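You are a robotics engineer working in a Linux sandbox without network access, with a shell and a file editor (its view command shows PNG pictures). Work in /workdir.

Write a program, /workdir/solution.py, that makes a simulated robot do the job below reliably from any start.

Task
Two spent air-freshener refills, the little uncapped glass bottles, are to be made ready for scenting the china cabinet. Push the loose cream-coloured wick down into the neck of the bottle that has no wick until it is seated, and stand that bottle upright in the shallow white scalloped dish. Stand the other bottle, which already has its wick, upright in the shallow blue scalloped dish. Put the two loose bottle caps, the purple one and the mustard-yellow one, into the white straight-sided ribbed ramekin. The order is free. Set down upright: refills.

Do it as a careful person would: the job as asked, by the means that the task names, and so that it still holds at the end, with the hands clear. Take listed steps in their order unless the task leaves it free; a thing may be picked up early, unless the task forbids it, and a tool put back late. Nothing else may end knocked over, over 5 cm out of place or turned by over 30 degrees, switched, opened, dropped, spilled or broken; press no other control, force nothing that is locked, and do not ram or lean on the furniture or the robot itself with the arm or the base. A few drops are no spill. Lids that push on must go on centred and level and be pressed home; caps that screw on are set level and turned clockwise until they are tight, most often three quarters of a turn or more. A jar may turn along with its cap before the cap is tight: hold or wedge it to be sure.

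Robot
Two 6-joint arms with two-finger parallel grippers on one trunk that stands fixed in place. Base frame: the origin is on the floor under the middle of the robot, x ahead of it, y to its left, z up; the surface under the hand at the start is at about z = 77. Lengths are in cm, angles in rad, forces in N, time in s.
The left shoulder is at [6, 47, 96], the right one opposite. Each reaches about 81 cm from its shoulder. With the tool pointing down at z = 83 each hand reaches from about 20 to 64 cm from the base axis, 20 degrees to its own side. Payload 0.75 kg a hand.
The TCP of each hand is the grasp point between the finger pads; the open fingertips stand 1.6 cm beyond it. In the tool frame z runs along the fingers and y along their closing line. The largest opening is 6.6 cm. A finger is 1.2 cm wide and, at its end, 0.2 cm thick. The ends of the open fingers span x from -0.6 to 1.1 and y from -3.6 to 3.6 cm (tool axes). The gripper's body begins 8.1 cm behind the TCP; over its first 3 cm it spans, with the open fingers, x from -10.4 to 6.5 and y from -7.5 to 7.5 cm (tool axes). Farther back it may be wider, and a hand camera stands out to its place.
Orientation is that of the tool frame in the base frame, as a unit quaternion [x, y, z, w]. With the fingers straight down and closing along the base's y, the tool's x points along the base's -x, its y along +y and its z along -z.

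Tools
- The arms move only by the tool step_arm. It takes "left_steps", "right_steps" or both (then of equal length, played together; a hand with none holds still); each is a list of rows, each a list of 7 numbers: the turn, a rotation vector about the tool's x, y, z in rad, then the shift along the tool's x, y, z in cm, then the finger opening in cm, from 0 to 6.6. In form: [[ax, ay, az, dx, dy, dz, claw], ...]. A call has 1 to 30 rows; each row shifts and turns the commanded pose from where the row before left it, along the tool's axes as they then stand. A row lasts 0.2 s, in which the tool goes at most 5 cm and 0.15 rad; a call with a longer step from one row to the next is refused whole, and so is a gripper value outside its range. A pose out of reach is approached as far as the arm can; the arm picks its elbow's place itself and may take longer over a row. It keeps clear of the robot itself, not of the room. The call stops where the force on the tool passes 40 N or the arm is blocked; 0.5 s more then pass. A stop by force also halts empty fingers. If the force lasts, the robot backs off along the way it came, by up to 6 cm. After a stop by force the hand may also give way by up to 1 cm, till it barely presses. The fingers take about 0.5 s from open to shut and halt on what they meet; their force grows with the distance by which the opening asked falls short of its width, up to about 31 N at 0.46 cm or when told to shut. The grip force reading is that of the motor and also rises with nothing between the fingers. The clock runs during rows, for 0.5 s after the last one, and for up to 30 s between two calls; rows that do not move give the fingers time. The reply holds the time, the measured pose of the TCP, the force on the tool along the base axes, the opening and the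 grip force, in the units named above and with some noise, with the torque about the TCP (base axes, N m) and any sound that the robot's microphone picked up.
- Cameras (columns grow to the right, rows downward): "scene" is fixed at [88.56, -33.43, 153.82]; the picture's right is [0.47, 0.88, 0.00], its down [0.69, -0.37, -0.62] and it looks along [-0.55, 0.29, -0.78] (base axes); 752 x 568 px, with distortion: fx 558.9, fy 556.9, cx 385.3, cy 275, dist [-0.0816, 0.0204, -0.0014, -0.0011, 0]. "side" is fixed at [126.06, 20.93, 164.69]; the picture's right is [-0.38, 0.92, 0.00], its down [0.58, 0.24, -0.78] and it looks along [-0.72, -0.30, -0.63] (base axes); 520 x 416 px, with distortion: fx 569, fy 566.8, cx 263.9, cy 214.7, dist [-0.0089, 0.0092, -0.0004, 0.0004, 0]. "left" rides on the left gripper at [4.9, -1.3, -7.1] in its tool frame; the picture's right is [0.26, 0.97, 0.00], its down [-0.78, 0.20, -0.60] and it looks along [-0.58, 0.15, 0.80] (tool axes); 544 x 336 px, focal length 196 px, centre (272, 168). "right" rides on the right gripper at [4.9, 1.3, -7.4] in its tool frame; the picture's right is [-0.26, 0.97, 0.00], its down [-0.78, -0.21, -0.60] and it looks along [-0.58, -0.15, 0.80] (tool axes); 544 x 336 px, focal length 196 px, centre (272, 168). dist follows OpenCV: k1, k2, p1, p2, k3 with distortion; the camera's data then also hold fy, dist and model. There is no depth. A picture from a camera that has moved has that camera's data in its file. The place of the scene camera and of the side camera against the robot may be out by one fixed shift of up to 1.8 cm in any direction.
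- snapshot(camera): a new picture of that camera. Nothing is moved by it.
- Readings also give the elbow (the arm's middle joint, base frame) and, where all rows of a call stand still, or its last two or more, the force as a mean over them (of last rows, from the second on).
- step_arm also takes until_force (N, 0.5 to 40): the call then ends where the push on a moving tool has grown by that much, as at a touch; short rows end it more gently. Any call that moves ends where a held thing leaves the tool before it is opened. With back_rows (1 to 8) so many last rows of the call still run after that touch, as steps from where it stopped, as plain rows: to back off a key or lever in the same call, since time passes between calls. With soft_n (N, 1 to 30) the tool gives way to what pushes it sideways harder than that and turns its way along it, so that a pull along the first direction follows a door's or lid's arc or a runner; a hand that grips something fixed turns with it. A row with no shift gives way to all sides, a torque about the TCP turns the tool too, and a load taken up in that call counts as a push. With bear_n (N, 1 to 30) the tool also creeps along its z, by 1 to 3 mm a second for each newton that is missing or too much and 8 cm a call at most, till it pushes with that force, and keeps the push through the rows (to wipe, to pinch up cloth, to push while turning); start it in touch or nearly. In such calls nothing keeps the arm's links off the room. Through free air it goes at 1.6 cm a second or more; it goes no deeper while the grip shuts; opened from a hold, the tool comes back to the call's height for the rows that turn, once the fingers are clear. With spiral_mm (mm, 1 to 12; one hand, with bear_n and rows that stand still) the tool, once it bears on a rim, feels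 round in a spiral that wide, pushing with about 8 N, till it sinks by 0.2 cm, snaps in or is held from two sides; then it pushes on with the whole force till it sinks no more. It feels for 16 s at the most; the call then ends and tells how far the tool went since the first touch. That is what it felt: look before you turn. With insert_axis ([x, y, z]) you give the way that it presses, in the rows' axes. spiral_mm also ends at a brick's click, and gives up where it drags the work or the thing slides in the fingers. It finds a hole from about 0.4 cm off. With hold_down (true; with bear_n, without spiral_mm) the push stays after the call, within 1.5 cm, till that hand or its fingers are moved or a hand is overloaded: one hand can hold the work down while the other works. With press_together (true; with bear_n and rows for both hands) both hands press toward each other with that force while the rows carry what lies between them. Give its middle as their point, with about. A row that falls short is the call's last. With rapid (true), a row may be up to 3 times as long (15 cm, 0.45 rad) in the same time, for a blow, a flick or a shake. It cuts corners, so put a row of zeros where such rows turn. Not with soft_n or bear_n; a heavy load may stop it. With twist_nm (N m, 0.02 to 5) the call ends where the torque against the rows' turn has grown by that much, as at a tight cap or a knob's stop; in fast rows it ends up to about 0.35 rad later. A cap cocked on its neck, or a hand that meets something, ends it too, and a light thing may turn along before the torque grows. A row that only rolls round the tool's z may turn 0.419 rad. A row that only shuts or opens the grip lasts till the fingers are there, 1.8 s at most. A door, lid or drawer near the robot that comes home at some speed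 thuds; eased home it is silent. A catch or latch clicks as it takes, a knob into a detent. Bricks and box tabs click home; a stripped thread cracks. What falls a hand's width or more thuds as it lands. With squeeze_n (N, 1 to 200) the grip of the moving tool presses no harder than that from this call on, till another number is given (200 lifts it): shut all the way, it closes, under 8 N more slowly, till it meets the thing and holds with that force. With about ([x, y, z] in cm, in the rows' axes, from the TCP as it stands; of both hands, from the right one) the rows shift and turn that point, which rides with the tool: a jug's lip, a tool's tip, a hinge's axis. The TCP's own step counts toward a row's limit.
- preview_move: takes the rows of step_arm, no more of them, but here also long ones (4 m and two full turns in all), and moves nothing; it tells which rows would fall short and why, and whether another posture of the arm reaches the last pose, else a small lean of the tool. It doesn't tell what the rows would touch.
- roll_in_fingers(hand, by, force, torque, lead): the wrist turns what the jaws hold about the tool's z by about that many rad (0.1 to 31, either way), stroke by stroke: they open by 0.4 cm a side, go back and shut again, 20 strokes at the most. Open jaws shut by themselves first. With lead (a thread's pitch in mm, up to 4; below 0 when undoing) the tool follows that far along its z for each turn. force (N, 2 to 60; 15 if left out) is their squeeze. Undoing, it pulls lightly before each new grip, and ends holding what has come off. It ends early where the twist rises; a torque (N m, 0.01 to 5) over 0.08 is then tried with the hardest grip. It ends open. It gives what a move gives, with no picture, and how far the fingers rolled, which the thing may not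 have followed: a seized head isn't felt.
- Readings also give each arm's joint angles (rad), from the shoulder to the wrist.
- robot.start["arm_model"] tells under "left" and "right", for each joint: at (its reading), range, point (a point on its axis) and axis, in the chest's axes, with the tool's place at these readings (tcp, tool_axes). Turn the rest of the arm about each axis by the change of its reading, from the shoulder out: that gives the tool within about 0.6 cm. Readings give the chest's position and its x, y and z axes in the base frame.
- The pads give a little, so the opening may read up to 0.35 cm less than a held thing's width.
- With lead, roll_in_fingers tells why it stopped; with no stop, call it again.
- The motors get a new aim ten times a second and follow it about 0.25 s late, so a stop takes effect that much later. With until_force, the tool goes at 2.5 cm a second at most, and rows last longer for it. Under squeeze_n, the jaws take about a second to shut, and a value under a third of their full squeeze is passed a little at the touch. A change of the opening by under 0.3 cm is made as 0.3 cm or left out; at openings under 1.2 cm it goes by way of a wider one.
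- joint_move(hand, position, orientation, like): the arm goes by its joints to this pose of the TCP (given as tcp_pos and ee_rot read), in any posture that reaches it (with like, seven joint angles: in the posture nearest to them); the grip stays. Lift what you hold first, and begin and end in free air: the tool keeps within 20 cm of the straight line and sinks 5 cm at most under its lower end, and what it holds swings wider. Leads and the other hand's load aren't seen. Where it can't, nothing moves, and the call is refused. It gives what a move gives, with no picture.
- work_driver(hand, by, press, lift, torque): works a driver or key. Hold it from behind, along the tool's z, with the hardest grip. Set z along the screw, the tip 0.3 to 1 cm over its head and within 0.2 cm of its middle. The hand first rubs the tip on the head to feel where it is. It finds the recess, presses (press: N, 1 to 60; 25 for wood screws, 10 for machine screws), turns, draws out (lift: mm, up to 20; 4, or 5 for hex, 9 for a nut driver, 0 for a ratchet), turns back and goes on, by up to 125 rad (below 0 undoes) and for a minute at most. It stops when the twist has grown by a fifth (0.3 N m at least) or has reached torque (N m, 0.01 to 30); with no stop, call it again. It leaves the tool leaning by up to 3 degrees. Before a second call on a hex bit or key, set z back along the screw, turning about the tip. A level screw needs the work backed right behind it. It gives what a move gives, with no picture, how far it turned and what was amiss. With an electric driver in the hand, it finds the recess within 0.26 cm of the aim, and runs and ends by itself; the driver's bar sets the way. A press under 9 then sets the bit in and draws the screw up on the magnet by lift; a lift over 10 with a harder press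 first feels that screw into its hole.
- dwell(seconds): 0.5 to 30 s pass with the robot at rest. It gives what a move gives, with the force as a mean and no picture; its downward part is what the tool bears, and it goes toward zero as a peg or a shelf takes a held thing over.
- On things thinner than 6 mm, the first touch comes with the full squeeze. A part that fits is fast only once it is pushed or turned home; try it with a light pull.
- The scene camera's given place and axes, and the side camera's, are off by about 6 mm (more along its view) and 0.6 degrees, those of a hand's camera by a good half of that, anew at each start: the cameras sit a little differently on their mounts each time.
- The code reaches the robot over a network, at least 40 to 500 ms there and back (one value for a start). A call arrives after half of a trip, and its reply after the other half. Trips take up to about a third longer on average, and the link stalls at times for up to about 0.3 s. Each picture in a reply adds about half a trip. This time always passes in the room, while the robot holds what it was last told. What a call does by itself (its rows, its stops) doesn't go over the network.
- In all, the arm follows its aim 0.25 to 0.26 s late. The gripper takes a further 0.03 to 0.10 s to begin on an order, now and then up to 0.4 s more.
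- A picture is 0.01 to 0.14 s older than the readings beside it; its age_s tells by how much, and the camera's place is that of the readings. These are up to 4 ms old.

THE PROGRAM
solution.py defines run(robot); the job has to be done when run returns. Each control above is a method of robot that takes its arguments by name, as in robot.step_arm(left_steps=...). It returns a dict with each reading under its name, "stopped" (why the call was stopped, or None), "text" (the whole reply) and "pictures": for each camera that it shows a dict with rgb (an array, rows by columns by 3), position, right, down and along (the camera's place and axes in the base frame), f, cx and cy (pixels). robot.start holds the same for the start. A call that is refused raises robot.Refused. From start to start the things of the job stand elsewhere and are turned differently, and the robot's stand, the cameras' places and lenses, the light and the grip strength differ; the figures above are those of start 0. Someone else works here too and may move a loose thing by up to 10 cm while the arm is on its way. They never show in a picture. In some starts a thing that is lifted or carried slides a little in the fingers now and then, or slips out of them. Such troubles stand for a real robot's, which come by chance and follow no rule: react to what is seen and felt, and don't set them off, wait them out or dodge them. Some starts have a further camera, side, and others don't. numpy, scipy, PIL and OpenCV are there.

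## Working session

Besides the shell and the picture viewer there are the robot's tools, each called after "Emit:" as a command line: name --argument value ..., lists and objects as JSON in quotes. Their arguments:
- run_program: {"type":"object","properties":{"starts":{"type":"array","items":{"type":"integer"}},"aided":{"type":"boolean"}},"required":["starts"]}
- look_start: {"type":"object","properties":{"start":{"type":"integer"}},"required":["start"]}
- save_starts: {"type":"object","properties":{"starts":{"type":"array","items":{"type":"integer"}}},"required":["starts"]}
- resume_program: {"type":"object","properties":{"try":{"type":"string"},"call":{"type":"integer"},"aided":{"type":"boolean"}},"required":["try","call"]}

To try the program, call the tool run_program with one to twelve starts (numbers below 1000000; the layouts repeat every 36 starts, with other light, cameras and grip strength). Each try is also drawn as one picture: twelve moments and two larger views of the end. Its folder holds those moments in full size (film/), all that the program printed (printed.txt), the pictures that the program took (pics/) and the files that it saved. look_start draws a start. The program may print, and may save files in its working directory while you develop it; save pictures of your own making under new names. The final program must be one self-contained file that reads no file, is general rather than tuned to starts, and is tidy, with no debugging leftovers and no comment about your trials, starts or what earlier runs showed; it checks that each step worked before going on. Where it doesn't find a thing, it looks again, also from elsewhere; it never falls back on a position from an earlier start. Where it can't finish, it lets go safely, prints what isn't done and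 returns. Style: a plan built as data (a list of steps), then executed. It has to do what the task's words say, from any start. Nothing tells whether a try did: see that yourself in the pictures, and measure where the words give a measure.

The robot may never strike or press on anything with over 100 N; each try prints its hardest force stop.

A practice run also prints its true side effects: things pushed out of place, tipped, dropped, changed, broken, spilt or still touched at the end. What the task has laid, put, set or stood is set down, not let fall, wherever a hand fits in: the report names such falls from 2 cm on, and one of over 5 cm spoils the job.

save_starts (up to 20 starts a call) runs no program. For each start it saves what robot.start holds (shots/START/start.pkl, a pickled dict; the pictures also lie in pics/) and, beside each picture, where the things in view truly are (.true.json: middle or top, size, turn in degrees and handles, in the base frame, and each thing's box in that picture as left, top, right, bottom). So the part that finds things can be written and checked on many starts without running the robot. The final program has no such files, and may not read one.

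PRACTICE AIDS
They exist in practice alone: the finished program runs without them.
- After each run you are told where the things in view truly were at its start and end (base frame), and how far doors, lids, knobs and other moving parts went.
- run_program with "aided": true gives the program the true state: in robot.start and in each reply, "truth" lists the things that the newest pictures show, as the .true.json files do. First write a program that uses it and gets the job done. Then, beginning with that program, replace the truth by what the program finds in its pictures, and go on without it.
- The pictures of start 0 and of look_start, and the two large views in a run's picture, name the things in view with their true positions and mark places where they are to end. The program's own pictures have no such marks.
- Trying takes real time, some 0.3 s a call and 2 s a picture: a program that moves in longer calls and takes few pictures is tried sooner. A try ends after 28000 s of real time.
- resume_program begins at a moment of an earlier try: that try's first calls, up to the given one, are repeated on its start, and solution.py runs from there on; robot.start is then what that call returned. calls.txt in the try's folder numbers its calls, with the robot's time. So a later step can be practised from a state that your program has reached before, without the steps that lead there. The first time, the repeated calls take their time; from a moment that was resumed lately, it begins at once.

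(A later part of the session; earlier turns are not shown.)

```bash
cd /workdir/dev; wc -l p*.py rec.py; cat p1_vision.py
```

```text
  610 p1_vision.py
  318 p2_arm.py
   90 p3_plan.py
  736 p4_job.py
    8 pics.py
   98 rec.py
 1860 total
"""Ready two air-freshener refills for the china cabinet and tidy their caps away.

Lengths are in cm and angles in rad, in the robot's base frame unless a name says otherwise.
"""
from copy import copy
from dataclasses import dataclass, field, replace
from itertools import product
from typing import Callable

import cv2
import numpy as np
from scipy.optimize import least_squares
from scipy.spatial.transform import Rotation

X, Y, Z = np.eye(3)
TABLE = 77.0
WHOLE_TABLE = np.array([50.5, -13.0, TABLE]), np.array([35.5, 41.0])
WICK_LENGTH, WICK_PALE, WICK_RADIUS, WICK_PROUD = 8.0, 6.8, 0.35, 2.4
COLLAR_RADIUS, HOLE_RADIUS, PLUG_RADIUS, PLUG_HEIGHT = 1.1, 0.4, 0.72, 5.5
OPEN = 6.6
WICK_GRASP, WICK_TILT = 4.0, np.radians(60)


class Trouble(Exception):
    """A step did not go as intended."""


def unit(v):
    return v / np.maximum(np.linalg.norm(v, axis=-1, keepdims=True), 1e-9)


def dot(a, b):
    return np.sum(a * b, axis=-1, keepdims=True)


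def flat(v):
    return v * [1, 1, 0]


def span(v):
    return np.linalg.norm(flat(v), axis=-1)


def heading(angle):
    return np.stack([np.cos(angle), np.sin(angle), np.zeros_like(angle)], -1)


def circle(count):
    return heading(np.arange(count) * 2 * np.pi / count)


def bearing(v):
    return float(np.arctan2(v[1], v[0]))


def turn(axis, angle):
    return cv2.Rodrigues(np.asarray(axis, float) * angle)[0]


def turn_vector(matrix):
    return Rotation.from_matrix(matrix).as_rotvec()


def ticks(first, last, count):
    return np.linspace(first, last, count)[:, None]


def grid(centre, reach, step):
    """Points on the table that are within this reach of a centre along x and along y."""
    low, high = centre[:2] - reach, centre[:2] + reach
    x, y = np.meshgrid(np.arange(low[0], high[0], step), np.arange(low[1], high[1], step))
    return np.stack([x.ravel(), y.ravel(), np.full(x.size, TABLE)], 1)


def disc(radius, step):
    """Level offsets that fill a circle."""
    offsets = flat(grid(0 * Z, radius, step))
    return offsets[span(offsets) < radius]


# ---------------------------------------------------------------- the things

COLLAR_SPOTS = disc(0.95, 0.04)

# What shows of a bottle: its walls seen edge-on (height, radius, slope), and its rims (height, radius, points).
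GLASS_WALLS = [(0.6, 2.05, 0), (1.3, 2.05, 0), (2.0, 2.05, 0), (2.7, 2.05, 0), (3.4, 2.0, -0.15), (4.0, 1.78, -0.55),
               (4.5, 1.38, -1.0), (5.5, 1.05, 0), (5.4, PLUG_RADIUS, 0), (5.75, PLUG_RADIUS, 0)]
GLASS_RIMS = [(0.1, 1.9, 10), (6.05, COLLAR_RADIUS, 14)]
WICK_WALLS = [(height, WICK_RADIUS, 0) for height in (3.2, 4.0, 4.7, 6.6, 7.0, 7.4, 7.8, 8.2)]
WICK_RIMS = [(6.1 + WICK_PROUD, WICK_RADIUS, 6)]
FALLEN_SLOPES = (-0.31, 0.0, 0.18)


@dataclass(frozen=True)
class Kind:
    """A round thing: its size, how it looks, and its body as rings (inner and outer radius, bottom, top)."""
    radius: float
    height: float
    colour: str
    outline: str
    rings: tuple
    floor: float = 0.0

    def sink(self, axis):
        """How far the lowest point is below the middle of the foot, for each direction of the axis."""
        return np.max([outer * span(axis) - end * axis[..., 2] for _, outer, *ends in self.rings for end in ends], axis=0)


DISH = ((0, 5.4, 0, 0.4), (3.9, 5.4, 0, 2.1))
KINDS = {
    "white dish": Kind(5.5, 2.0, "white", "rim", DISH, floor=0.4),
    "blue dish": Kind(5.5, 2.0, "blue", "rim", DISH, floor=0.4),
    "ramekin": Kind(4.6, 4.65, "grey", "rim", ((0, 4.5, 0, 0.8), (3.9, 4.5, 0, 4.6)), floor=0.8),
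    "purple cap": Kind(1.25, 4.0, "purple", "can", ((0, 1.25, 0, 4.0),)),
    "yellow cap": Kind(1.25, 4.0, "yellow", "can", ((0, 1.25, 0, 4.0),)),
    "bottle": Kind(2.05, 6.1, "white", "collar", ((0, 2.05, 0, 3.1), (0, 1.7, 0, 4.2), (0, COLLAR_RADIUS, 0, 6.1))),
    "wick": Kind(WICK_RADIUS, WICK_LENGTH, "cream", "rod", ((0, WICK_RADIUS, 0, WICK_LENGTH),)),
}


@dataclass
class Thing:
    """A thing as seen: the middle of its foot, and the direction from there to its top."""
    kind: str
    foot: np.ndarray
    axis: np.ndarray
    score: float = 0.0
    proud: float = 0.0

    @property
    def upright(self):
        return self.axis[2] > 0.9

    @property
    def level(self):
        """The height of what it rests on."""
        return self.foot[2] - KINDS[self.kind].sink(self.axis)

    def set_on(self, level):
        return replace(self, foot=self.foot + Z * (level - self.level))

    def at(self, height):
        return self.foot + self.axis * height

    @property
    def top(self):
        return self.at(KINDS[self.kind].height)

    @property
    def middle(self):
        return self.at(KINDS[self.kind].height / 2)

    @property
    def rings(self):
        kind = KINDS[self.kind]
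        return kind.rings + (((0, COLLAR_RADIUS, 0, kind.height + self.proud),) if self.proud else ())

    def distance(self, points):
        """How far the nearest of these points is from the thing's body."""
        along = (points - self.foot) @ self.axis
        out = np.linalg.norm(points - self.foot - along[..., None] * self.axis, axis=-1)
        nearest = np.inf
        for inner, outer, bottom, top in self.rings:
            sideways = np.maximum(out - outer, inner - out if inner else -np.inf)
            lengthwise = np.maximum(along - top, bottom - along)
            gap = np.hypot(np.maximum(sideways, 0), np.maximum(lengthwise, 0))
            nearest = min(nearest, (gap + np.minimum(np.maximum(sideways, lengthwise), 0)).min())
        return nearest


# ---------------------------------------------------------------- pictures

def ramp(value, low, high):
    return np.clip((value - low) / (high - low), 0, 1)


def chroma(rgb):
    """Brightness, red against green, and a violet-to-yellow measure on which the wood reads zero."""
    red, green, blue = np.moveaxis(np.log(rgb + 4), -1, 0)
    return rgb[..., 1:].mean(-1), red - green, blue - green + 0.55 * (red - green)


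def likeness(colour, rgb):
    """How well white-balanced pixels suit a colour, from 0 to 1."""
    light, warm, violet = chroma(rgb)
    cool = violet - 1.55 * warm
    if colour == "purple":
        return ramp(violet, 0.14, 0.26) * ramp(warm, -0.08, 0.0)
    if colour == "yellow":
        return ramp(-violet, 0.1, 0.24) * ramp(warm, 0.08, 0.16)
    if colour == "blue":
        return ramp(cool, 0.08, 0.16) * ramp(light, 70, 110) * ramp(cool + warm, 0.0, 0.04)
    if colour == "cream":
        return ramp(light, 60, 90) * ramp(warm, 0.24, 0.16) * np.maximum(ramp(cool, -0.02, -0.08), ramp(light, 200, 230))
    if colour == "wood":
        return ramp(warm, 0.0, 0.06) * ramp(violet, -0.2, -0.12) * ramp(violet, 0.26, 0.14)
    neutral = ramp(cool, 0.15, 0.08) * ramp(warm, 0.15, 0.09) * ramp(violet, -0.17, -0.11)
    return neutral * (ramp(light, 70, 100) if colour == "white" else ramp(light, 35, 60))


def contrast(colour, inside, outside):
    """How clearly a thing of this colour ends between two pixels; about 1 at a plain edge."""
    light_in, warm_in, violet_in = chroma(inside)
    light_out, warm_out, violet_out = chroma(outside)
    if colour == "purple":
        return (violet_in - violet_out) / 0.25
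    if colour == "yellow":
        return (violet_out - violet_in) / 0.2
    lighter = (light_in - light_out) / (light_in + light_out + 20) / 0.22
    return lighter + (warm_out - warm_in) / 0.5 if colour == "blue" else lighter


class View:
    """A picture together with the place it was taken from."""

    def __init__(self, picture):
        self.rgb = np.asarray(picture["rgb"], np.float32)
        self.smooth, self.grains = self.rgb, {}
        self.hidden = np.zeros(self.rgb.shape[:2], np.uint8)
        self.position = np.array(picture["position"], float)
        self.axes = Rotation.from_matrix(
            np.array([picture[name] for name in ("right", "down", "along")], float).T).as_matrix()
        self.focal = float(picture["f"])
        self.centre = np.array([picture["cx"], picture["cy"]], float) - 0.5

    def balance(self, gains):
        self.smooth = cv2.GaussianBlur(self.rgb * gains.astype(np.float32), (0, 0), 0.7)

    def grain(self, blur):
        """The direction of the edges all over the picture, as a doubled angle, faded where they are faint."""
        if blur not in self.grains:
            image = np.log(cv2.GaussianBlur(self.rgb, (0, 0), 0.8) + 15)
            doubled = (((cv2.Sobel(image, -1, 1, 0) + 1j * cv2.Sobel(image, -1, 0, 1)) / 8) ** 2).mean(-1)
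            doubled = doubled / (np.sqrt(abs(doubled)) + 0.02) ** 2
            self.grains[blur] = cv2.GaussianBlur(np.dstack([doubled.real, doubled.imag]).astype(np.float32), (0, 0), blur)
        return self.grains[blur]

    def project(self, points):
        local = (points - self.position) @ self.axes
        return np.clip(local[..., :2] / np.maximum(local[..., 2:], 1e-3), -9, 9) * self.focal + self.centre

    def pixel_size(self, points):
        return np.linalg.norm(points - self.position, axis=-1, keepdims=True) / self.focal

    def sample(self, points, image=None):
        """The colours at these points, or another image's values, and which of the points the picture shows."""
        image, (rows, columns) = self.smooth if image is None else image, self.hidden.shape
        u, v = np.moveaxis(self.project(points), -1, 0)
        seen = (u > 0) & (v > 0) & (u < columns - 1) & (v < rows - 1)
        u, v = np.where(seen, u, 0), np.where(seen, v, 0)
        i, j = v.astype(int), u.astype(int)
        a, b = (v - i)[..., None].astype(np.float32), (u - j)[..., None].astype(np.float32)
        rgb = ((image[i, j] * (1 - b) + image[i, j + 1] * b) * (1 - a)
               + (image[i + 1, j] * (1 - b) + image[i + 1, j + 1] * b) * a)
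        return rgb, seen & (self.hidden[i, j] == 0)

    def hide(self, points, margin=3):
        """Mark the convex body with these corners as blocking the view."""
        points = points[(points - self.position) @ self.axes[:, 2] > 0.3]
        if len(points) > 2:
            hull = cv2.convexHull(self.project(points).astype(np.int32))
            cv2.fillConvexPoly(self.hidden, hull, 1)
            cv2.polylines(self.hidden, [hull], True, 1, 2 * margin)

    def through(self, edge):
        """The same view, with all hidden that does not show through the opening with this edge."""
        view = copy(self)
        view.hidden = np.zeros_like(self.hidden)
        view.hide(edge, margin=1)
        view.hidden = (1 - view.hidden) | self.hidden
        return view


# ---------------------------------------------------------------- finding things in pictures

def seen_mean(values, seen):
    return (values * seen).sum(-1) / np.maximum(seen.sum(-1), 1)


def over_views(views, measure):
    """The mean of a measure over the pictures, each weighed by how much of the thing it shows."""
    total = weight = 0.0
    for view in views:
        value, seen = measure(view)
        shown = ramp(seen.mean(-1), 0.15, 0.45)
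        total, weight = total + shown * value, weight + shown
    return total / np.maximum(weight, 1 if len(views) < 4 else 2)


def colour_share(views, colour, points):
    def measure(view):
        rgb, seen = view.sample(points)
        return seen_mean(likeness(colour, rgb), seen), seen
    return over_views(views, measure)


def stands_out(views, colour, spots, around):
    """How clearly these spots differ from what is around them."""
    def measure(view):
        rgb, seen = view.sample(spots[:, None] + np.vstack([0 * Z, around]))
        return np.tanh(contrast(colour, rgb[:, :1], rgb[:, 1:])).mean(1), seen & seen.all(1, keepdims=True)
    return over_views(views, measure)


def sketch(view, kind, foot, axis):
    """For each pose: points on the outline, the way out of the thing there, and points on its body."""
    foot, axis = foot[:, None], axis[:, None]
    top = foot + axis * kind.height
    sight = view.position - foot - axis * dot(view.position - foot, axis) + 1e-6 * X
    near = unit(sight)
    side = np.cross(axis, near)

    def spokes(angles):
        return near * np.cos(angles) + side * np.sin(angles)

    def rim(centre, radius, out, sign=1):
        return centre + radius * out, np.cross(axis, out), sign * out

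    if kind.outline in ("rim", "collar"):
        radius = kind.radius if kind.outline == "rim" else COLLAR_RADIUS
        out = spokes(ticks(0, 2 * np.pi, 25)[1:])
        parts, body = [rim(top, radius, out)], top + 0.7 * radius * out[:, ::2]
        if kind.outline == "collar":
            parts.append(rim(top, HOLE_RADIUS, out[:, ::2], -1))
    else:
        can = kind.outline == "can"
        graze = np.arccos(np.minimum(kind.radius / dot(sight, near), 1))
        spine = foot + axis * kind.height * (ticks(0.1, 0.9, 5) if can else ticks(0.04, 0.66, 9))
        parts = [np.broadcast_arrays(spine + kind.radius * out, axis, out) for out in (spokes(graze), spokes(-graze))]
        body = np.concatenate([spine + share * kind.radius * side for share in ((-0.6, 0, 0.6) if can else (0,))], 1)
        if can:
            for centre, face in ((foot, -axis), (top, axis)):
                middle = np.pi * (dot(view.position - centre, face) > 0)
                parts.append(rim(centre, kind.radius, spokes(middle + abs(middle - graze) * ticks(-0.9, 0.9, 9))))
        else:
            parts.append(np.broadcast_arrays(foot + kind.radius * side * ticks(-0.5, 0.5, 6), side, -axis))
    points, along, away = (np.concatenate(part, 1) for part in zip(*parts))
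    outward = unit(np.cross(along, points - view.position))
    return points, outward * np.sign(dot(outward, away)), body


def support(views, name, foot, axis, slack=0.0, firm=1.0):
    """How well the pictures bear out a thing in each of these poses, from 0 to 1."""
    kind = KINDS[name]
    thinnest = HOLE_RADIUS if kind.outline == "collar" else kind.radius

    def measure(view):
        points, outward, body = sketch(view, kind, foot, axis)
        reach = np.maximum(1.2 * view.pixel_size(points), max(slack, 0.05 * thinnest))
        inside, seen_in = view.sample(points - outward * np.minimum(reach, 0.7 * thinnest))
        outside, seen_out = view.sample(points + outward * reach)
        edges = seen_mean(np.tanh(firm * contrast(kind.colour, inside, outside)), seen_in & seen_out)
        rgb, seen = view.sample(body)
        return np.maximum(edges, 0) * np.sqrt(ramp(seen_mean(likeness(kind.colour, rgb), seen), 0.1, 0.6)), seen_in & seen_out
    return over_views(views, measure)


def refine(views, thing, height_doubt=0.0):
    """Shift a thing, and turn it if it lies, until its outline sits best in the pictures."""
    if thing.kind == "bottle" and not thing.upright:
        starts = np.array([(*thing.at(PLUG_HEIGHT)[:2], bearing(thing.axis), slope) for slope in FALLEN_SLOPES])
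        return replace(best_first(fallen_bottles(views, start[None], thing.level, 1)[0] for start in starts)[0], proud=thing.proud)
    anchor = 0.0 if thing.upright else 0.35 * KINDS[thing.kind].height
    centre, yaw, rise = thing.at(anchor), bearing(thing.axis), 0.0
    ray = unit((thing.top if thing.upright else centre) - views[-1].position)
    ways = (0.0, -1.0, 1.0)
    moves = np.array(list(product(ways, ways, ways if height_doubt else (0,), (0,) if thing.upright else ways)))
    for step in np.repeat([0.3, 0.15, 0.08, 0.04, 0.02, 0.01], 3):
        shift = step * (flat(moves[:, :3]) + 2 * moves[:, 2:3] * ray)
        yaws = yaw + step * moves[:, 3] / max(anchor, 1)
        axes = np.tile(thing.axis, (len(moves), 1)) if thing.upright else heading(yaws)
        scores = support(views, thing.kind, centre + shift - anchor * axes, axes, step, firm=0.4)
        if height_doubt:
            scores = scores - 0.004 * ((rise + shift[:, 2]) / height_doubt) ** 2
        best = scores.argmax()
        centre, yaw, rise, axis = centre + shift[best], yaws[best], rise + shift[best, 2], axes[best]
    foot = centre - anchor * axis
    return replace(thing, foot=foot, axis=axis, score=float(support(views, thing.kind, foot[None], axis[None], firm=1.5)[0]))


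def in_batches(function, *arrays):
    return np.concatenate([np.zeros(0)] + [function(*(array[i:i + 5000] for array in arrays))
                                           for i in range(0, len(arrays[0]), 5000)])


def search(views, name, centre, reach, level, lying=False, most=4):
    """The likeliest places for a thing of this kind so far from a point and on this level, best first."""
    if name == "bottle" and lying:
        return search_fallen(views, centre, reach + 3, level, most)
    kind = KINDS[name]
    step = 0.6 if kind.radius > 5 else 0.3

    def coloured(points):
        return in_batches(lambda part: colour_share(views, kind.colour, part), points)

    spots = grid(centre, reach, step) + Z * (level - TABLE + (kind.radius if lying else 0))
    probes = (Z[None] * 0 if lying else Z[None] * kind.height / 2 if kind.outline == "can"
              else Z * kind.height + circle(3) * (0.65 * kind.radius if kind.outline == "rim" else 0.75))
    spots = spots[coloured(spots[:, None] + probes) > 0.3]
    if lying:
        axes, anchor = (circle(36), 0.35) if kind.outline == "rod" else (circle(24)[:12], 0.5)
        around = circle(6) * (kind.radius + 0.6)
        spots = spots[in_batches(lambda part: stands_out(views, kind.colour, part, around), spots) > 0.3]
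        spots, axes = np.repeat(spots, len(axes), 0), np.tile(axes, (len(spots), 1))
        feet = spots - axes * kind.height * anchor
        keep = coloured(feet[:, None] + axes[:, None] * kind.height * ticks(0.1, 0.6, 2)) > 0.45
        feet, axes = feet[keep], axes[keep]
    else:
        feet, axes = spots, np.tile(Z, (len(spots), 1))
    scores = in_batches(lambda foot, axis: support(views, name, foot, axis, step), feet, axes)
    middles, found = feet + axes * kind.height / 2, []
    while len(found) < most and len(scores) and scores.max() > 0.25:
        best = scores.argmax()
        guesses = [Thing(name, feet[best], axes[best])]
        if kind.outline == "rod":
            guesses.append(Thing(name, guesses[0].at(WICK_PALE), -axes[best]))
        found.append(best_first(refine(views, guess, 0.4 * (len(views) > 3)) for guess in guesses)[0])
        scores[span(middles - middles[best]) < max(kind.radius * 1.5, kind.height / 2 if lying else 0)] = 0
    if name == "bottle":
        found = [replace(thing, score=thing.score + glass_support(views, thing.foot[None], Z[None], False)[0] - 0.15)
                 for thing in found]
    return best_first(thing for thing in found if abs(thing.level - level) < 0.95)


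def best_first(things):
    return sorted(things, key=lambda thing: -thing.score)


def glass_lines(view, foot, axis, wicked):
    """For each pose of a bottle: points on the lines that show of it, and the way the lines run there."""
    foot, axis = foot[:, None], axis[:, None]
    lengthwise = dot(view.position - foot, axis)
    sight = view.position - foot - axis * lengthwise + 1e-6 * X
    near = unit(sight)
    side, parts = np.cross(axis, near), []
    height, radius, slope = np.transpose(GLASS_WALLS + WICK_WALLS * wicked)[..., None]
    graze = np.arccos(np.clip((radius + slope * (lengthwise - height)) / dot(sight, near), -1, 1))
    for angle in (graze, -graze):
        out = near * np.cos(angle) + side * np.sin(angle)
        parts.append((foot + axis * height + radius * out, axis + slope * out))
    for height, radius, count in GLASS_RIMS + WICK_RIMS * wicked:
        angle = (ticks(0, count - 1, count) + 0.5) * 2 * np.pi / count
        out = near * np.cos(angle) + side * np.sin(angle)
        parts.append((foot + axis * height + radius * out, np.cross(axis, out)))
    return (np.concatenate(part, 1) for part in zip(*parts))


def glass_support(views, foot, axis, wicked, slack=0.0):
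    """How well the edges in the pictures run along the lines of a bottle, for each of these poses."""
    def measure(view):
        points, along = glass_lines(view, foot, axis, wicked)
        blur = max(0.6, round(slack / view.pixel_size(points.mean((0, 1)))[0]) / 2)
        grain, seen = view.sample(points, view.grain(blur))
        u, v = np.moveaxis(unit(view.project(points + 0.01 * along) - view.project(points)), -1, 0)
        return np.where(seen, (v * v - u * u) * grain[..., 0] - 2 * u * v * grain[..., 1], 0.1).mean(-1), seen
    return over_views(views, measure)


def climb(score, start, scales):
    """The best score near a start, and where it is reached. The score is told the size of the steps."""
    moves = np.array(list(product((0, -1, 1), repeat=len(start)))) * scales
    for step in np.repeat((0.2, 0.1, 0.05), 4):
        scores = score(start + step * moves, step)
        start = start + step * moves[scores.argmax()]
    return float(scores.max()), start


def summits(score, starts, scales, apart, count):
    """Climb from the best of many starts that are so far apart along each of their numbers."""
    scores, found = in_batches(lambda part: score(part, 0.25), starts), []
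    for _ in range(min(count, len(starts))):
        best = starts[scores.argmax()]
        found.append(climb(score, best, scales))
        scores[np.linalg.norm((starts - best) / apart, axis=1) < 1] = -np.inf
    return sorted(found, key=lambda summit: -summit[0])


def fallen_poses(x, level):
    """Bottles that lie on this level, each given by the x and y of its plug, its bearing and its slope."""
    axis = heading(x[:, 2]) * np.cos(x[:, 3:]) + Z * np.sin(x[:, 3:])
    return np.c_[x[:, :2] - PLUG_HEIGHT * axis[:, :2], level + KINDS["bottle"].sink(axis)], axis


def fallen_bottles(views, starts, level, most):
    """The lying bottles that fit the pictures best, sought from these poses. Their pale plugs show the most clearly."""
    def score(x, slack):
        def plug(view):
            spine = foot[:, None] + axis[:, None] * (PLUG_HEIGHT + np.tile(ticks(-0.3, 0.3, 3), (2, 1)))
            out = unit(np.cross(axis[:, None], spine - view.position)) * np.sign(ticks(-1, 1, 6))
            reach = np.maximum(1.2 * view.pixel_size(spine), slack)
            inside, seen_in = view.sample(spine + out * np.maximum(PLUG_RADIUS - reach, 0.2))
            outside, seen_out = view.sample(spine + out * (PLUG_RADIUS + reach))
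            return seen_mean(np.tanh(contrast("cream", inside, outside)), seen_in & seen_out), seen_in & seen_out

        foot, axis = fallen_poses(x, level)
        return 0.8 * glass_support(views, foot, axis, False, slack) + 0.4 * glass_support(views, foot, axis, True, slack) \
            + 0.3 * abs(over_views(views, plug)) - 0.2 * abs(x[:, 3:] - FALLEN_SLOPES).min(1)

    return [Thing("bottle", *(part[0] for part in fallen_poses(x[None], level)), score)
            for score, x in summits(score, starts, np.array([1, 1, 0.4, 0.3]), np.array([2, 2, 9, 9]), most)]


def search_fallen(views, centre, reach, level, most):
    """The likeliest lying bottles with their plugs so far from a point, best first."""
    starts = np.array([(*spot[:2], 0, slope) for spot in grid(centre, reach, 0.5) for slope in FALLEN_SLOPES])
    foot, axis = fallen_poses(starts, level)
    pale = in_batches(lambda plug: abs(stands_out(views, "cream", plug, 1.7 * circle(6))) * colour_share(views, "cream", plug[:, None]),
                      foot + PLUG_HEIGHT * axis)
    starts = starts[np.argsort(-pale)[:400], None] + np.arange(24)[:, None] * [0, 0, np.pi / 12, 0]
    return fallen_bottles(views, starts.reshape(-1, 4), level, most)


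def slid_bottle(view, bottle):
    """The held bottle, in tool axes, if the picture clearly shows it slid or turned between the fingers; else None."""
    tcp, axes = view.hand

    def poses(x):
        lean = np.arctan2(-bottle.axis[0], -bottle.axis[2]) + x[:, 3]
        axis = -np.stack([np.sin(lean), x[:, 4], np.cos(lean)], 1)
        return bottle.at(4.5) + x[:, :3] - 4.5 * axis, axis

    def score(x, slack):
        foot, axis = poses(x)
        fit = glass_support([view], tcp + foot @ axes.T, axis @ axes.T, bool(bottle.proud), slack)
        return fit - 3 * x[:, 4] ** 2 - 0.05 * x[:, 1] ** 2

    scales = np.array([1, 1, 1, 0.4, 0.1])
    starts = product(np.arange(-2.4, 2.5, 0.3), (-0.25, 0, 0.25), np.arange(-1.5, 3.1, 0.3), np.arange(-0.75, 0.8, 0.15), (0,))
    best, x = summits(score, np.array(list(starts)), scales, 0.8 * scales, 4)[0]
    if best < climb(score, np.zeros(5), scales)[0] + 0.09:
        return None
    foot, axis = poses(x[None] * [1, 0, 1, 1, 0])
    return replace(bottle, foot=foot[0], axis=axis[0])


def wick_shadow(views, bottle):
    """How much darker the far side of the collar looks than its flanks: a wick in the neck hides it."""
    def measure(view):
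        sight = unit(bottle.top - view.position)
        far = unit(flat(sight))
        side, radii = np.cross(Z, far), np.linspace(0.62, 0.85, 3)[:, None]
        rgb, seen = view.sample(bottle.top + np.vstack([radii * far, radii * side, -radii * side]))
        light = chroma(rgb)[0]
        return 1 - light[:3].mean() / max(light[3:].mean(), 1), seen & seen.all() & (0.4 < -sight[2] < 0.95)
    return float(over_views(views, measure))


def cap_in_ramekin(views, name, ramekin):
    """The cap as seen through the ramekin's mouth, or None."""
    mouth = ramekin.top + disc(3.6, 0.3)
    if colour_share(views, KINDS[name].colour, mouth) < 0.04:
        return None
    views = [view.through(ramekin.top + 4.1 * circle(16)) for view in views]
    floor = ramekin.at(KINDS["ramekin"].floor)
    for lying in (False, True):
        for cap in search(views, name, floor, 3, floor[2], lying, most=1):
            if span(cap.middle - floor) < 3.3 and cap.score > 0.35:
                return cap
    shares = colour_share(views, KINDS[name].colour, mouth[:, None])
    return Thing(name, flat(np.average(mouth, axis=0, weights=shares ** 3)) + Z * floor[2], Z)


def wick_slide(views, wick):
    """How far the held wick, given in tool axes, has slid toward its top by the evidence of these pictures."""
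    tcp, axes = views[0].hand
    sight = wick.foot - axes.T @ (views[0].position - tcp)
    side, gap = unit(np.cross(wick.axis, sight)), 1.5 * np.linalg.norm(sight) / views[0].focal

    def differs(inside, outside):
        total = 0.0
        for view in views:
            first, second = (chroma(view.sample(view.hand[0] + points @ view.hand[1].T)[0]) for points in (inside, outside))
            total += np.tanh(np.hypot((first[0] - second[0]) / (first[0] + second[0] + 20), first[2] - second[2]) / 0.25)
        return total / len(views)

    def flanks(spine):
        return [differs(spine + out * (WICK_RADIUS - gap), spine + out * (WICK_RADIUS + gap)) for out in (side, -side)]

    slides, offsets, stretch = np.arange(-2.6, 2.6, 0.02), np.arange(-0.3, 0.31, 0.01), ticks(0.4, 3.0, 14)
    spines = wick.foot + wick.axis * stretch + side * offsets[:, None, None] * (1 - stretch / WICK_GRASP)
    foot = wick.foot + side * offsets[np.sum(flanks(spines), axis=(0, 2)).argmax()] - wick.axis * 0.15
    tips = (foot + wick.axis * slides[:, None])[:, None]
    within, beyond = (np.minimum(*flanks(tips + way * ticks(0.2, 0.7, 5))).mean(1) for way in (wick.axis, -wick.axis))
    across = tips + side * ticks(-0.15, 0.15, 3)
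    ends = differs(across + wick.axis * gap, across - wick.axis * gap).mean(1)
    return slides[(ends + within - beyond - 0.15 * np.minimum(abs(slides), 1)).argmax()]


def tip_on_collar(view, bottle, bare):
    """Where the tip of the upright wick meets the collar, from the middle of the hole.

    The picture is matched with that of the bare collar, overlaid with the wick and its faint mirror image.
    """
    rgb = view.sample(bottle.top + COLLAR_SPOTS)[0]
    eye = flat(view.position - bottle.top)
    rays = unit(COLLAR_SPOTS - eye)

    def misfit(tip):
        beyond, aside = dot(COLLAR_SPOTS - tip, rays), np.cross(rays, tip - eye)[:, 2:]
        stripe = ramp(abs(aside), WICK_RADIUS + 0.06, WICK_RADIUS - 0.1)
        wick = stripe * ramp(beyond + np.sqrt(np.maximum((WICK_RADIUS - 0.02) ** 2 - aside ** 2, 0)), -0.15, 0.15)
        parts = [(1 - wick) * bare, (stripe - wick) * bare, wick * aside * np.ones(3)] + [wick * tint for tint in np.eye(3)]
        parts = np.reshape(parts, (len(parts), -1)).T
        shares = np.linalg.lstsq(parts.T @ parts + np.diag([0, 0.3 * np.sum(parts[:, 1] ** 2), 0, 0, 0, 0]), parts.T @ rgb.ravel(), rcond=None)[0]
        return np.sum((parts @ shares - rgb.ravel()) ** 2)

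    tip = min(disc(1.25, 0.1), key=misfit)
    tip = min(tip + disc(0.12, 0.015), key=misfit)
    behind = -1.35 * unit(eye)
    return tip if misfit(tip) < 0.7 * misfit(behind) else behind
```

```bash
cd /workdir/dev; cat p2_arm.py p3_plan.py
```

```text
# ---------------------------------------------------------------- the arms

def finger(sign, opening):
    """The corners of one finger in tool axes."""
    sections = ((1.6, 0.6, 0.2), (-4.5, 2.7, 2.6), (-7.5, 1.5, 2.6))
    return np.array([[side * half, sign * (opening / 2 + out), z]
                     for z, half, thick in sections for side in (1, -1) for out in (0, thick)])


class Arm:
    """One arm, steered by its true joint angles: turret, shoulder, elbow, forearm, wrist pitch, wrist roll.

    The readings are off by fixed offsets, which calibration finds. The soft joints trail their
    command by an amount that depends on the way they last turned, and the command allows for that.
    """

    LOWEST = np.array([-2.9, -1.7, 0.5, -2.9, -1.7, -2.9])
    HIGHEST = np.array([2.9, 1.15, 2.95, 2.9, 2.05, 2.9])
    STRAIGHT_WRIST = 0.22

    def __init__(self, robot, side):
        self.robot, self.side, self.reading = robot, side, robot.start
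        model = robot.start["arm_model"][side]
        shoulder, elbow, wrist = np.array(model["point"])[[1, 3, 5]]
        self.shoulder = shoulder + Z * robot.start["chest position"][2]
        self.upper, self.fore, self.hand = (np.linalg.norm(link) for link in
                                            (elbow - shoulder, wrist - elbow, model["tcp"] - wrist))
        link = elbow - shoulder
        self.crook = np.arctan2(np.cross(model["axis"][1], Z) @ link, link[2]) - model["at"][1]
        self.sign = 1 if side == "right" else -1
        self.signs = np.array([self.sign, 1, 1, self.sign, 1, self.sign])
        self.offsets, self.mount, self.calibrated = np.zeros(6), np.zeros(6), False
        self.displaced, self.gains, self.claw, self.held = np.zeros(3), np.ones(3), OPEN, None
        self.sounds = ""
        self.resync()

    def resync(self):
        """Take the place where the arm stands as the one it was told."""
        self.command, self.goal = self.read_joints, self.joints
        self.told, self.rising = self.pose(self.command), np.ones(6, bool)

    @property
    def read_joints(self):
        return np.delete(self.reading[f"{self.side}_joint angles"], 2) * self.signs

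    @property
    def joints(self):
        return self.read_joints + self.offsets

    @property
    def tcp(self):
        read = self.displaced + self.reading[f"{self.side}_tcp_pos"]
        return read + self.pose(self.joints)[0] - self.pose(self.read_joints)[0]

    @property
    def axes(self):
        return self.pose(self.joints)[1]

    @property
    def opening(self):
        return self.reading[f"{self.side}_opening"]

    @property
    def force(self):
        return np.array(self.reading[f"{self.side}_ft_force"])

    def pose(self, q):
        turret = turn(Z, q[0])
        forearm = turret @ turn(Y, q[1] + q[2])
        axes = forearm @ turn(Z, q[3]) @ turn(Y, q[4]) @ turn(Z, q[5])
        upper_arm = turret @ turn(Y, q[1] + self.crook)
        return self.shoulder + self.upper * upper_arm[:, 2] + self.fore * forearm[:, 2] + self.hand * axes[:, 2], axes

    def reach_wrist(self, wrist):
        """The first three joints for this place of the wrist, or for the nearest that it can take."""
        wrist = wrist - self.shoulder
        cosine = (wrist @ wrist - self.upper ** 2 - self.fore ** 2) / (2 * self.upper * self.fore)
        bend = np.clip(np.arccos(np.clip(cosine, -1, 1)), self.LOWEST[2] - self.crook, self.HIGHEST[2] - self.crook)
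        lean = np.arctan2(span(wrist), wrist[2]) - np.arctan2(self.fore * np.sin(bend),
                                                              self.upper + self.fore * np.cos(bend))
        return np.array([bearing(wrist), lean - self.crook, bend + self.crook])

    def solve(self, tcp, axes, near=None):
        """The joint angles for a pose, or None if out of reach; the wrist is bent as in near, or else mostly down."""
        q = self.reach_wrist(tcp - self.hand * axes[:, 2])
        rest = (turn(Z, q[0]) @ turn(Y, q[1] + q[2])).T @ axes
        forearm = bearing(rest[:, 2])
        wanted = forearm * (abs(forearm) < 2.3) if near is None else near[3]
        forearm = wanted + (forearm - wanted + np.pi / 2) % np.pi - np.pi / 2
        rest = turn(Z, -forearm) @ rest
        pitch = np.arctan2(rest[0, 2], rest[2, 2])
        q = np.r_[q, forearm, pitch, bearing((turn(Y, -pitch) @ rest)[:, 0])]
        return q if np.all(q > self.LOWEST + 1e-6) and np.all(q < self.HIGHEST - 1e-6) else None

    def shifted(self, q, shift):
        """The posture that has the hand so far from where it is in q, or as near to that as it can."""
        tcp, axes = self.pose(q)
        exact = self.solve(tcp + shift, axes, q)
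        return self.keep_wrist(q, tcp + shift) if exact is None or abs(exact[3] - q[3]) > 0.8 else exact

    def at_height(self, q, height):
        return self.shifted(q, Z * (height - self.pose(q)[0][2]))

    def keep_wrist(self, q, tcp):
        """The posture that takes the TCP to this place, or near it, with the hand pitched and rolled as in q."""
        q, pitch = q.copy(), q[[1, 2, 4]].sum()
        for _ in range(8):
            q[:3] = self.reach_wrist(tcp - self.hand * self.pose(q)[1][:, 2])
            q[4] = np.clip(pitch - q[1] - q[2], self.LOWEST[4], self.HIGHEST[4])
        return q

    def gap(self, first, second):
        return np.linalg.norm(self.pose(first)[0] - self.pose(second)[0])

    def line(self, start, end, step=2.5, bow=0.0):
        """The postures along a line, straight or bowed sideways. The hand turns evenly unless the wrist forbids it."""
        (here, old), (there, new) = self.pose(start), self.pose(end)
        length = np.linalg.norm(there - here) + abs(bow)
        count = int(np.ceil(max(length / step, np.linalg.norm(end - start) / 0.1) - 1e-3))
        rough, exact = [], []
        for share in np.arange(1, count) / count:
            tcp = here + (there - here) * share + bow * np.sin(np.pi * share) * unit(np.cross(Z, there - here))
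            rough.append(self.keep_wrist(start + (end - start) * share, tcp))
            exact.append(self.solve(tcp, turn(turn_vector(new @ old.T), share) @ old, rough[-1]))
        smooth = all(q is not None and q[4] * np.sign(start[4]) > 0.27 for q in exact) \
            and abs(np.diff([start, *exact, end], axis=0)).max() < 0.3
        return (exact if smooth else rough) + [end] * (count > 0)

    def lag(self, q):
        """By how much each joint trails its command, given the way it last turned."""
        tcp, axes = self.pose(q)
        radius = (span(tcp - self.shoulder) + span(tcp - self.hand * axes[:, 2] - self.shoulder)) / 2
        beyond_elbow = radius - self.upper * np.sin(q[1] + self.crook)
        return np.where(self.rising, [-2.6, max(0.27 * radius - 7.4, 2), -2.5, -3, -3, -3],
                        [2.6, 0.88 * radius, 0.46 * beyond_elbow, 3, 6.5, 3]) / 1000

    def command_for(self, q):
        change = q - self.goal
        self.rising = np.where(abs(change) > 5e-4, change > 0, self.rising)
        self.goal = q
        return q - self.offsets - self.lag(q)

    def rows_to(self, command):
        """The rows that lead on to a command. Each makes up for the rounding of the one before."""
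        (here, old), (there, new) = self.told, self.pose(command)
        rotation, shift = turn_vector(old.T @ new).round(3), (old.T @ (there - here)).round(2)
        if np.linalg.norm(rotation) > 0.145 or np.linalg.norm(shift) > 4.8:
            return self.rows_to((self.command + command) / 2) + self.rows_to(command)
        self.command, self.told = command, (here + old @ shift, old @ turn(rotation, 1.0))
        return [[*rotation.tolist(), *shift.tolist(), float(self.claw)]]

    def hear(self, reply):
        self.reading, self.sounds = reply, self.sounds + str(reply.get("heard") or "")

    def order(self, control, **arguments):
        try:
            self.hear(control(**arguments))
            fault = self.reading["stopped"] or "out of reach" in self.reading["text"] and "out of reach"
        except self.robot.Refused as refusal:
            fault = refusal
        if fault:
            self.resync()
            raise Trouble(f"the {self.side} arm was stopped: {fault}")

    def send(self, rows, **options):
        for first in range(0, len(rows), 30):
            self.order(self.robot.step_arm, **{f"{self.side}_steps": rows[first:first + 30]}, **options)

    def hop(self, command):
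        tcp, axes = self.pose(command)
        self.order(self.robot.joint_move, hand=self.side, position=(tcp - self.displaced).tolist(),
                   orientation=Rotation.from_matrix(axes).as_quat().tolist(),
                   like=np.insert(command * self.signs, 2, 0).tolist())
        self.command, self.told = command, (tcp, axes)

    def follow(self, path):
        """Go along a path. Rows cannot lead through a straight wrist, so the arm goes by its joints there."""
        commands = [self.command_for(q) for q in path]
        rows, previous = [], self.command
        for index, command in enumerate(commands):
            if min(abs(command[4]), abs(previous[4])) > self.STRAIGHT_WRIST and command[4] * previous[4] > 0 \
                    and abs(previous[4] - self.command[4]) < 1e-9:
                rows += self.rows_to(command)
            elif index == len(commands) - 1 or abs(command[4]) > self.STRAIGHT_WRIST \
                    or self.gap(command, self.command) > 5:
                self.send(rows)
                rows = []
                self.hop(command)
            previous = command
        self.send(rows)

    def go(self, q, step=2.5):
        self.follow(self.line(self.goal, q, step))

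    def rise(self, height, step=0.5):
        self.go(self.shifted(self.goal, Z * height), step)

    def creep(self, q, pace=0.15):
        """Go to a posture close by, slowly enough not to overshoot."""
        command = self.command_for(q)
        stages = np.linspace(self.command, command, int(self.gap(command, self.command) / pace) + 2)[1:]
        self.send([row for stage in stages for row in self.rows_to(stage)])

    def lower(self, end, step, give=0.0):
        """Go down to a posture step by step. Tells whether something held the hand up on the way."""
        self.rising = np.where(abs(end - self.goal) > 2e-3, end > self.goal, self.rising)
        shortfalls = []
        for q in np.linspace(self.goal, end, int(self.gap(self.goal, end) / step) + 2)[1:]:
            self.creep(q, 0.12 + 0.1 * step)
            usual = np.clip(np.median(shortfalls[-8:]), -0.15, 0.4) if shortfalls else 0.3
            shortfalls.append(self.tcp[2] - self.pose(q)[0][2])
            if shortfalls[-1] > usual + max(give, 0.22 + 0.3 * step):
                return True
        return False

    def rest(self, seconds=0.5):
        self.hear(self.robot.dwell(seconds=seconds))
        if self.reading["stopped"]:
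            self.resync()

    def grip(self, opening, **options):
        self.claw = opening
        self.send(self.rows_to(self.command) * 2, **options)

    def snap(self):
        """A picture of the hand's camera, taken at rest, with the fingers marked as hiding the view."""
        self.rest()
        picture = self.robot.snapshot(camera=self.side)["pictures"][self.side]
        view = View(picture)
        tcp, axes = self.pose(self.read_joints)
        view.joints = self.read_joints
        view.on_hand = axes.T @ (view.position + self.displaced - tcp), axes.T @ view.axes
        self.place(view)
        tcp, axes = self.pose(self.joints)
        for sign in (1, -1):
            view.hide(tcp + finger(sign, self.opening) @ axes.T, margin=6)
        return view

    def camera_pose(self, view, offsets, mount):
        tcp, axes = self.pose(view.joints + offsets)
        return tcp + axes @ (view.on_hand[0] + mount[:3]), axes @ turn(mount[3:], 1.0) @ view.on_hand[1]

    def place(self, view):
        view.position, view.axes = self.camera_pose(view, self.offsets, self.mount)
        view.hand = self.pose(view.joints + self.offsets)
        view.balance(self.gains)

    def calibrate(self, views):
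        """Find the joint offsets and the camera's seat under which the pictures agree with each other."""
        marks = [landmarks(view) for view in views]
        pairs = [(i, j, *same_landmarks(marks[i], marks[j])) for i in range(len(views)) for j in range(i)]
        pairs = [pair for pair in pairs if len(pair[2]) >= 6]
        if sum(len(pair[2]) for pair in pairs) < 100:
            raise Trouble(f"the {self.side} camera shows too little to calibrate the arm")
        doubt = np.r_[np.radians([0.5, 0.5, 0.5, 4, 4, 4]), [0.3] * 3, np.radians([0.35] * 3)]

        def misfit(x, pixels):
            poses = [self.camera_pose(view, x[:6], x[6:]) for view in views]
            errors = []
            for i, j, rays_i, rays_j in pairs:
                a, b, base = rays_i @ poses[i][1].T, rays_j @ poses[j][1].T, poses[i][0] - poses[j][0]
                normal_a, normal_b = np.cross(base, a), np.cross(base, b)
                errors.append(dot(normal_a, b) / np.sqrt(dot(normal_a, normal_a) + dot(normal_b, normal_b)))
            errors = np.concatenate(errors).ravel() * views[0].focal / pixels
            return np.r_[np.sign(errors) * np.sqrt(np.log1p(errors ** 2)), x / doubt]

        x = np.zeros(12)
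        for pixels in (8, 3, 1, 0.5):
            x = least_squares(misfit, x, x_scale=doubt, args=(pixels,)).x
        self.goal = self.goal + x[:6] - self.offsets
        self.offsets, self.mount, self.gains, self.calibrated = x[:6], x[6:], white_gains(views), True
        for view in views:
            self.place(view)

    def displace(self, shift, views):
        """Take the whole arm to stand so far from where it was thought to."""
        self.shoulder, self.displaced = self.shoulder + shift, self.displaced + shift
        self.told = self.told[0] + shift, self.told[1]
        for view in views:
            self.place(view)


def white_gains(views):
    """The colour gains that make the brightest things in these pictures white."""
    pixels = np.vstack([view.rgb[view.hidden == 0][::7] for view in views])
    pixels = pixels[pixels.max(1) < 250]
    bright = pixels[pixels.mean(1) >= np.percentile(pixels.mean(1), 85)]
    return np.median(bright[:, 1:2] / np.maximum(bright, 1), axis=0)


def landmarks(view):
    """Distinctive spots of a picture: their rays in the camera's axes, and their descriptors."""
    grey = (255 * np.sqrt(view.rgb.mean(-1) / 255)).astype(np.uint8)
    spots, looks = cv2.SIFT_create(contrastThreshold=0.02, enable_precise_upscale=True).detectAndCompute(grey, 1 - view.hidden)
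    if len(spots) < 2:
        return np.zeros((2, 3)), np.zeros((2, 128))
    pixels = np.array([spot.pt for spot in spots])
    rays = unit(np.c_[(pixels - view.centre) / view.focal, np.ones(len(pixels))])
    return rays, np.sqrt(looks / looks.sum(1, keepdims=True))


def same_landmarks(first, second):
    """The rays to the spots that two pictures share, leaving out those that ride with the camera."""
    alike = first[1] @ second[1].T
    partner = alike.argmax(1)
    gaps = np.sqrt(np.maximum(2 - 2 * np.sort(alike, 1)[:, -2:], 0))
    keep = (gaps[:, 1] < 0.78 * gaps[:, 0]) & (alike.argmax(0)[partner] == np.arange(len(alike)))
    keep &= np.linalg.norm(first[0] - second[0][partner], axis=1) > 0.02
    return first[0][keep], second[0][partner[keep]]


def hand_axes(down, facing, tilt):
    """Tool axes that lean from one direction toward another, with the camera on the trailing side."""
    z = down * np.cos(tilt) + facing * np.sin(tilt)
    x = down * np.sin(tilt) - facing * np.cos(tilt)
    return np.stack([x, np.cross(z, x), z], 1)


# ---------------------------------------------------------------- room for the hand

def lattice(low, high, step=2.0):
    edges = [np.linspace(a, b, int(np.ceil((b - a) / step)) + 1) for a, b in zip(low, high)]
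    return np.stack(np.meshgrid(*edges), -1).reshape(-1, 3)


NO_LOAD = np.zeros((0, 3))
GRIPPER_BODY = np.vstack([lattice((-2, -7.5, -12), (2, 7.5, -7)), lattice((-11, -2.4, -14), (-6.5, 2.4, -8)),
                          lattice((4, -2.4, -11), (6.5, 2.4, -6.6)), lattice((-4, -4, -20), (4, 4, -12), 4.0)])


def finger_points(opening):
    shares = np.linspace(0, 1, 7)[:, None, None]
    points = []
    for sign in (1, -1):
        tip, knuckle, root = finger(sign, opening).reshape(3, 4, 3)
        for corners in (tip + shares * (knuckle - tip), knuckle + shares[2::2] * (root - knuckle)):
            points += [corners.reshape(-1, 3), ((corners[:, :2] + corners[:, 2:]) / 2).reshape(-1, 3)]
    return np.vstack(points)


def room_from_robot(points):
    """How far these points keep from the robot's own plate and from the feet of its arms."""
    plate = np.maximum(points[..., 0] - 17.5, points[..., 2] - 83)
    feet = np.maximum(span(abs(points) - [6, 47, 0]) - 14, points[..., 2] - 90)
    return min(plate.min(), feet.min())


def clearance(poses, opening, things, load=NO_LOAD):
    """The least room that the gripper and its load have in any of these poses."""
    hand = np.vstack([GRIPPER_BODY, finger_points(opening), load])
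    points = np.array([tcp + hand @ axes.T for tcp, axes in poses])
    room = min(points[:, :len(GRIPPER_BODY), 2].min() - TABLE - 0.5, room_from_robot(points))
    points = points[points[..., 2] < TABLE + 13]
    return min([room] + [thing.distance(points) for thing in things if len(points)])


def strain(q):
    """How awkward a posture is for fine work: a straight, twisted or upturned wrist, or a straight or folded elbow."""
    wrist = 20 * ramp(abs(q[4]), 0.33, 0.25) + ramp(abs(q[4]), 0.9, 0.3) ** 2 + 2 * max(q[4] < 0, ramp(abs(q[3]), 1.8, 2.3))
    return wrist + 4 * ramp(q[2], 1.05, 0.5) ** 2 + ramp(q[2], 2.7, 2.95)


@dataclass(order=True)
class Stance:
    """A posture for taking or leaving a thing, rated by how awkward and how cramped it is."""
    cost: float = np.inf
    q: np.ndarray = field(default=None, compare=False)


def rate(arm, tcp, axes, opening, things, load, rise):
    q = arm.solve(tcp, axes)
    above = None if q is None else arm.solve(tcp + Z * rise, axes, q)
    if above is None or q[4] * above[4] < 0:
        return Stance()
    room = clearance([(tcp + Z * height, axes) for height in (0, rise / 3)], opening, things, load)
    return Stance(max(strain(q), strain(above)) + 2 * max(0.0, 1.4 - room) ** 2 + 10 * (room < 0.2), q)


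def best_stance(arm, point, in_hand, tilt, opening, things, load=NO_LOAD, rise=6.0):
    """The best way to face a point with the tool so tilted, and a given point of the hand on it."""
    best = Stance()
    things = [thing for thing in things if span(thing.foot - point) < 22]
    for swing in sorted(np.arange(-1.5, 1.51, 0.15), key=abs):
        if 0.5 * swing ** 2 < best.cost:
            axes = hand_axes(-Z, heading(bearing(point - arm.shoulder) + swing), tilt)
            stance = rate(arm, point - axes @ in_hand, axes, opening, things, load, rise)
            best = min(best, replace(stance, cost=stance.cost + 0.5 * swing ** 2))
    return best


def route(arm, end, things, load, level):
    """A path to a posture that keeps to this height or more: straight if it can, else round or over things."""
    def lifted(q, height):
        return arm.at_height(q, height) if height > arm.pose(q)[0][2] else q

    best, most_room = None, -np.inf
    for extra, aside in ((0, 0), (0, 6), (0, -6), (0, 12), (0, -12), (3, 0), (6, 0), (9, 0), (13, 0)):
        first, last = lifted(arm.goal, level + extra), lifted(end, level + extra)
        across = arm.line(first, last, 2.0, aside)
        poses = [arm.pose(q) for q in [first] + across]
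        room = min(clearance(poses, max(arm.opening, 1.0), things, load), *(tcp[2] - level + 2 for tcp, _ in poses))
        if room > most_room:
            best, most_room = arm.line(arm.goal, first, 1.5) + across + arm.line(last, end, 1.5), room
        if room > 1.2:
            break
    return best
```

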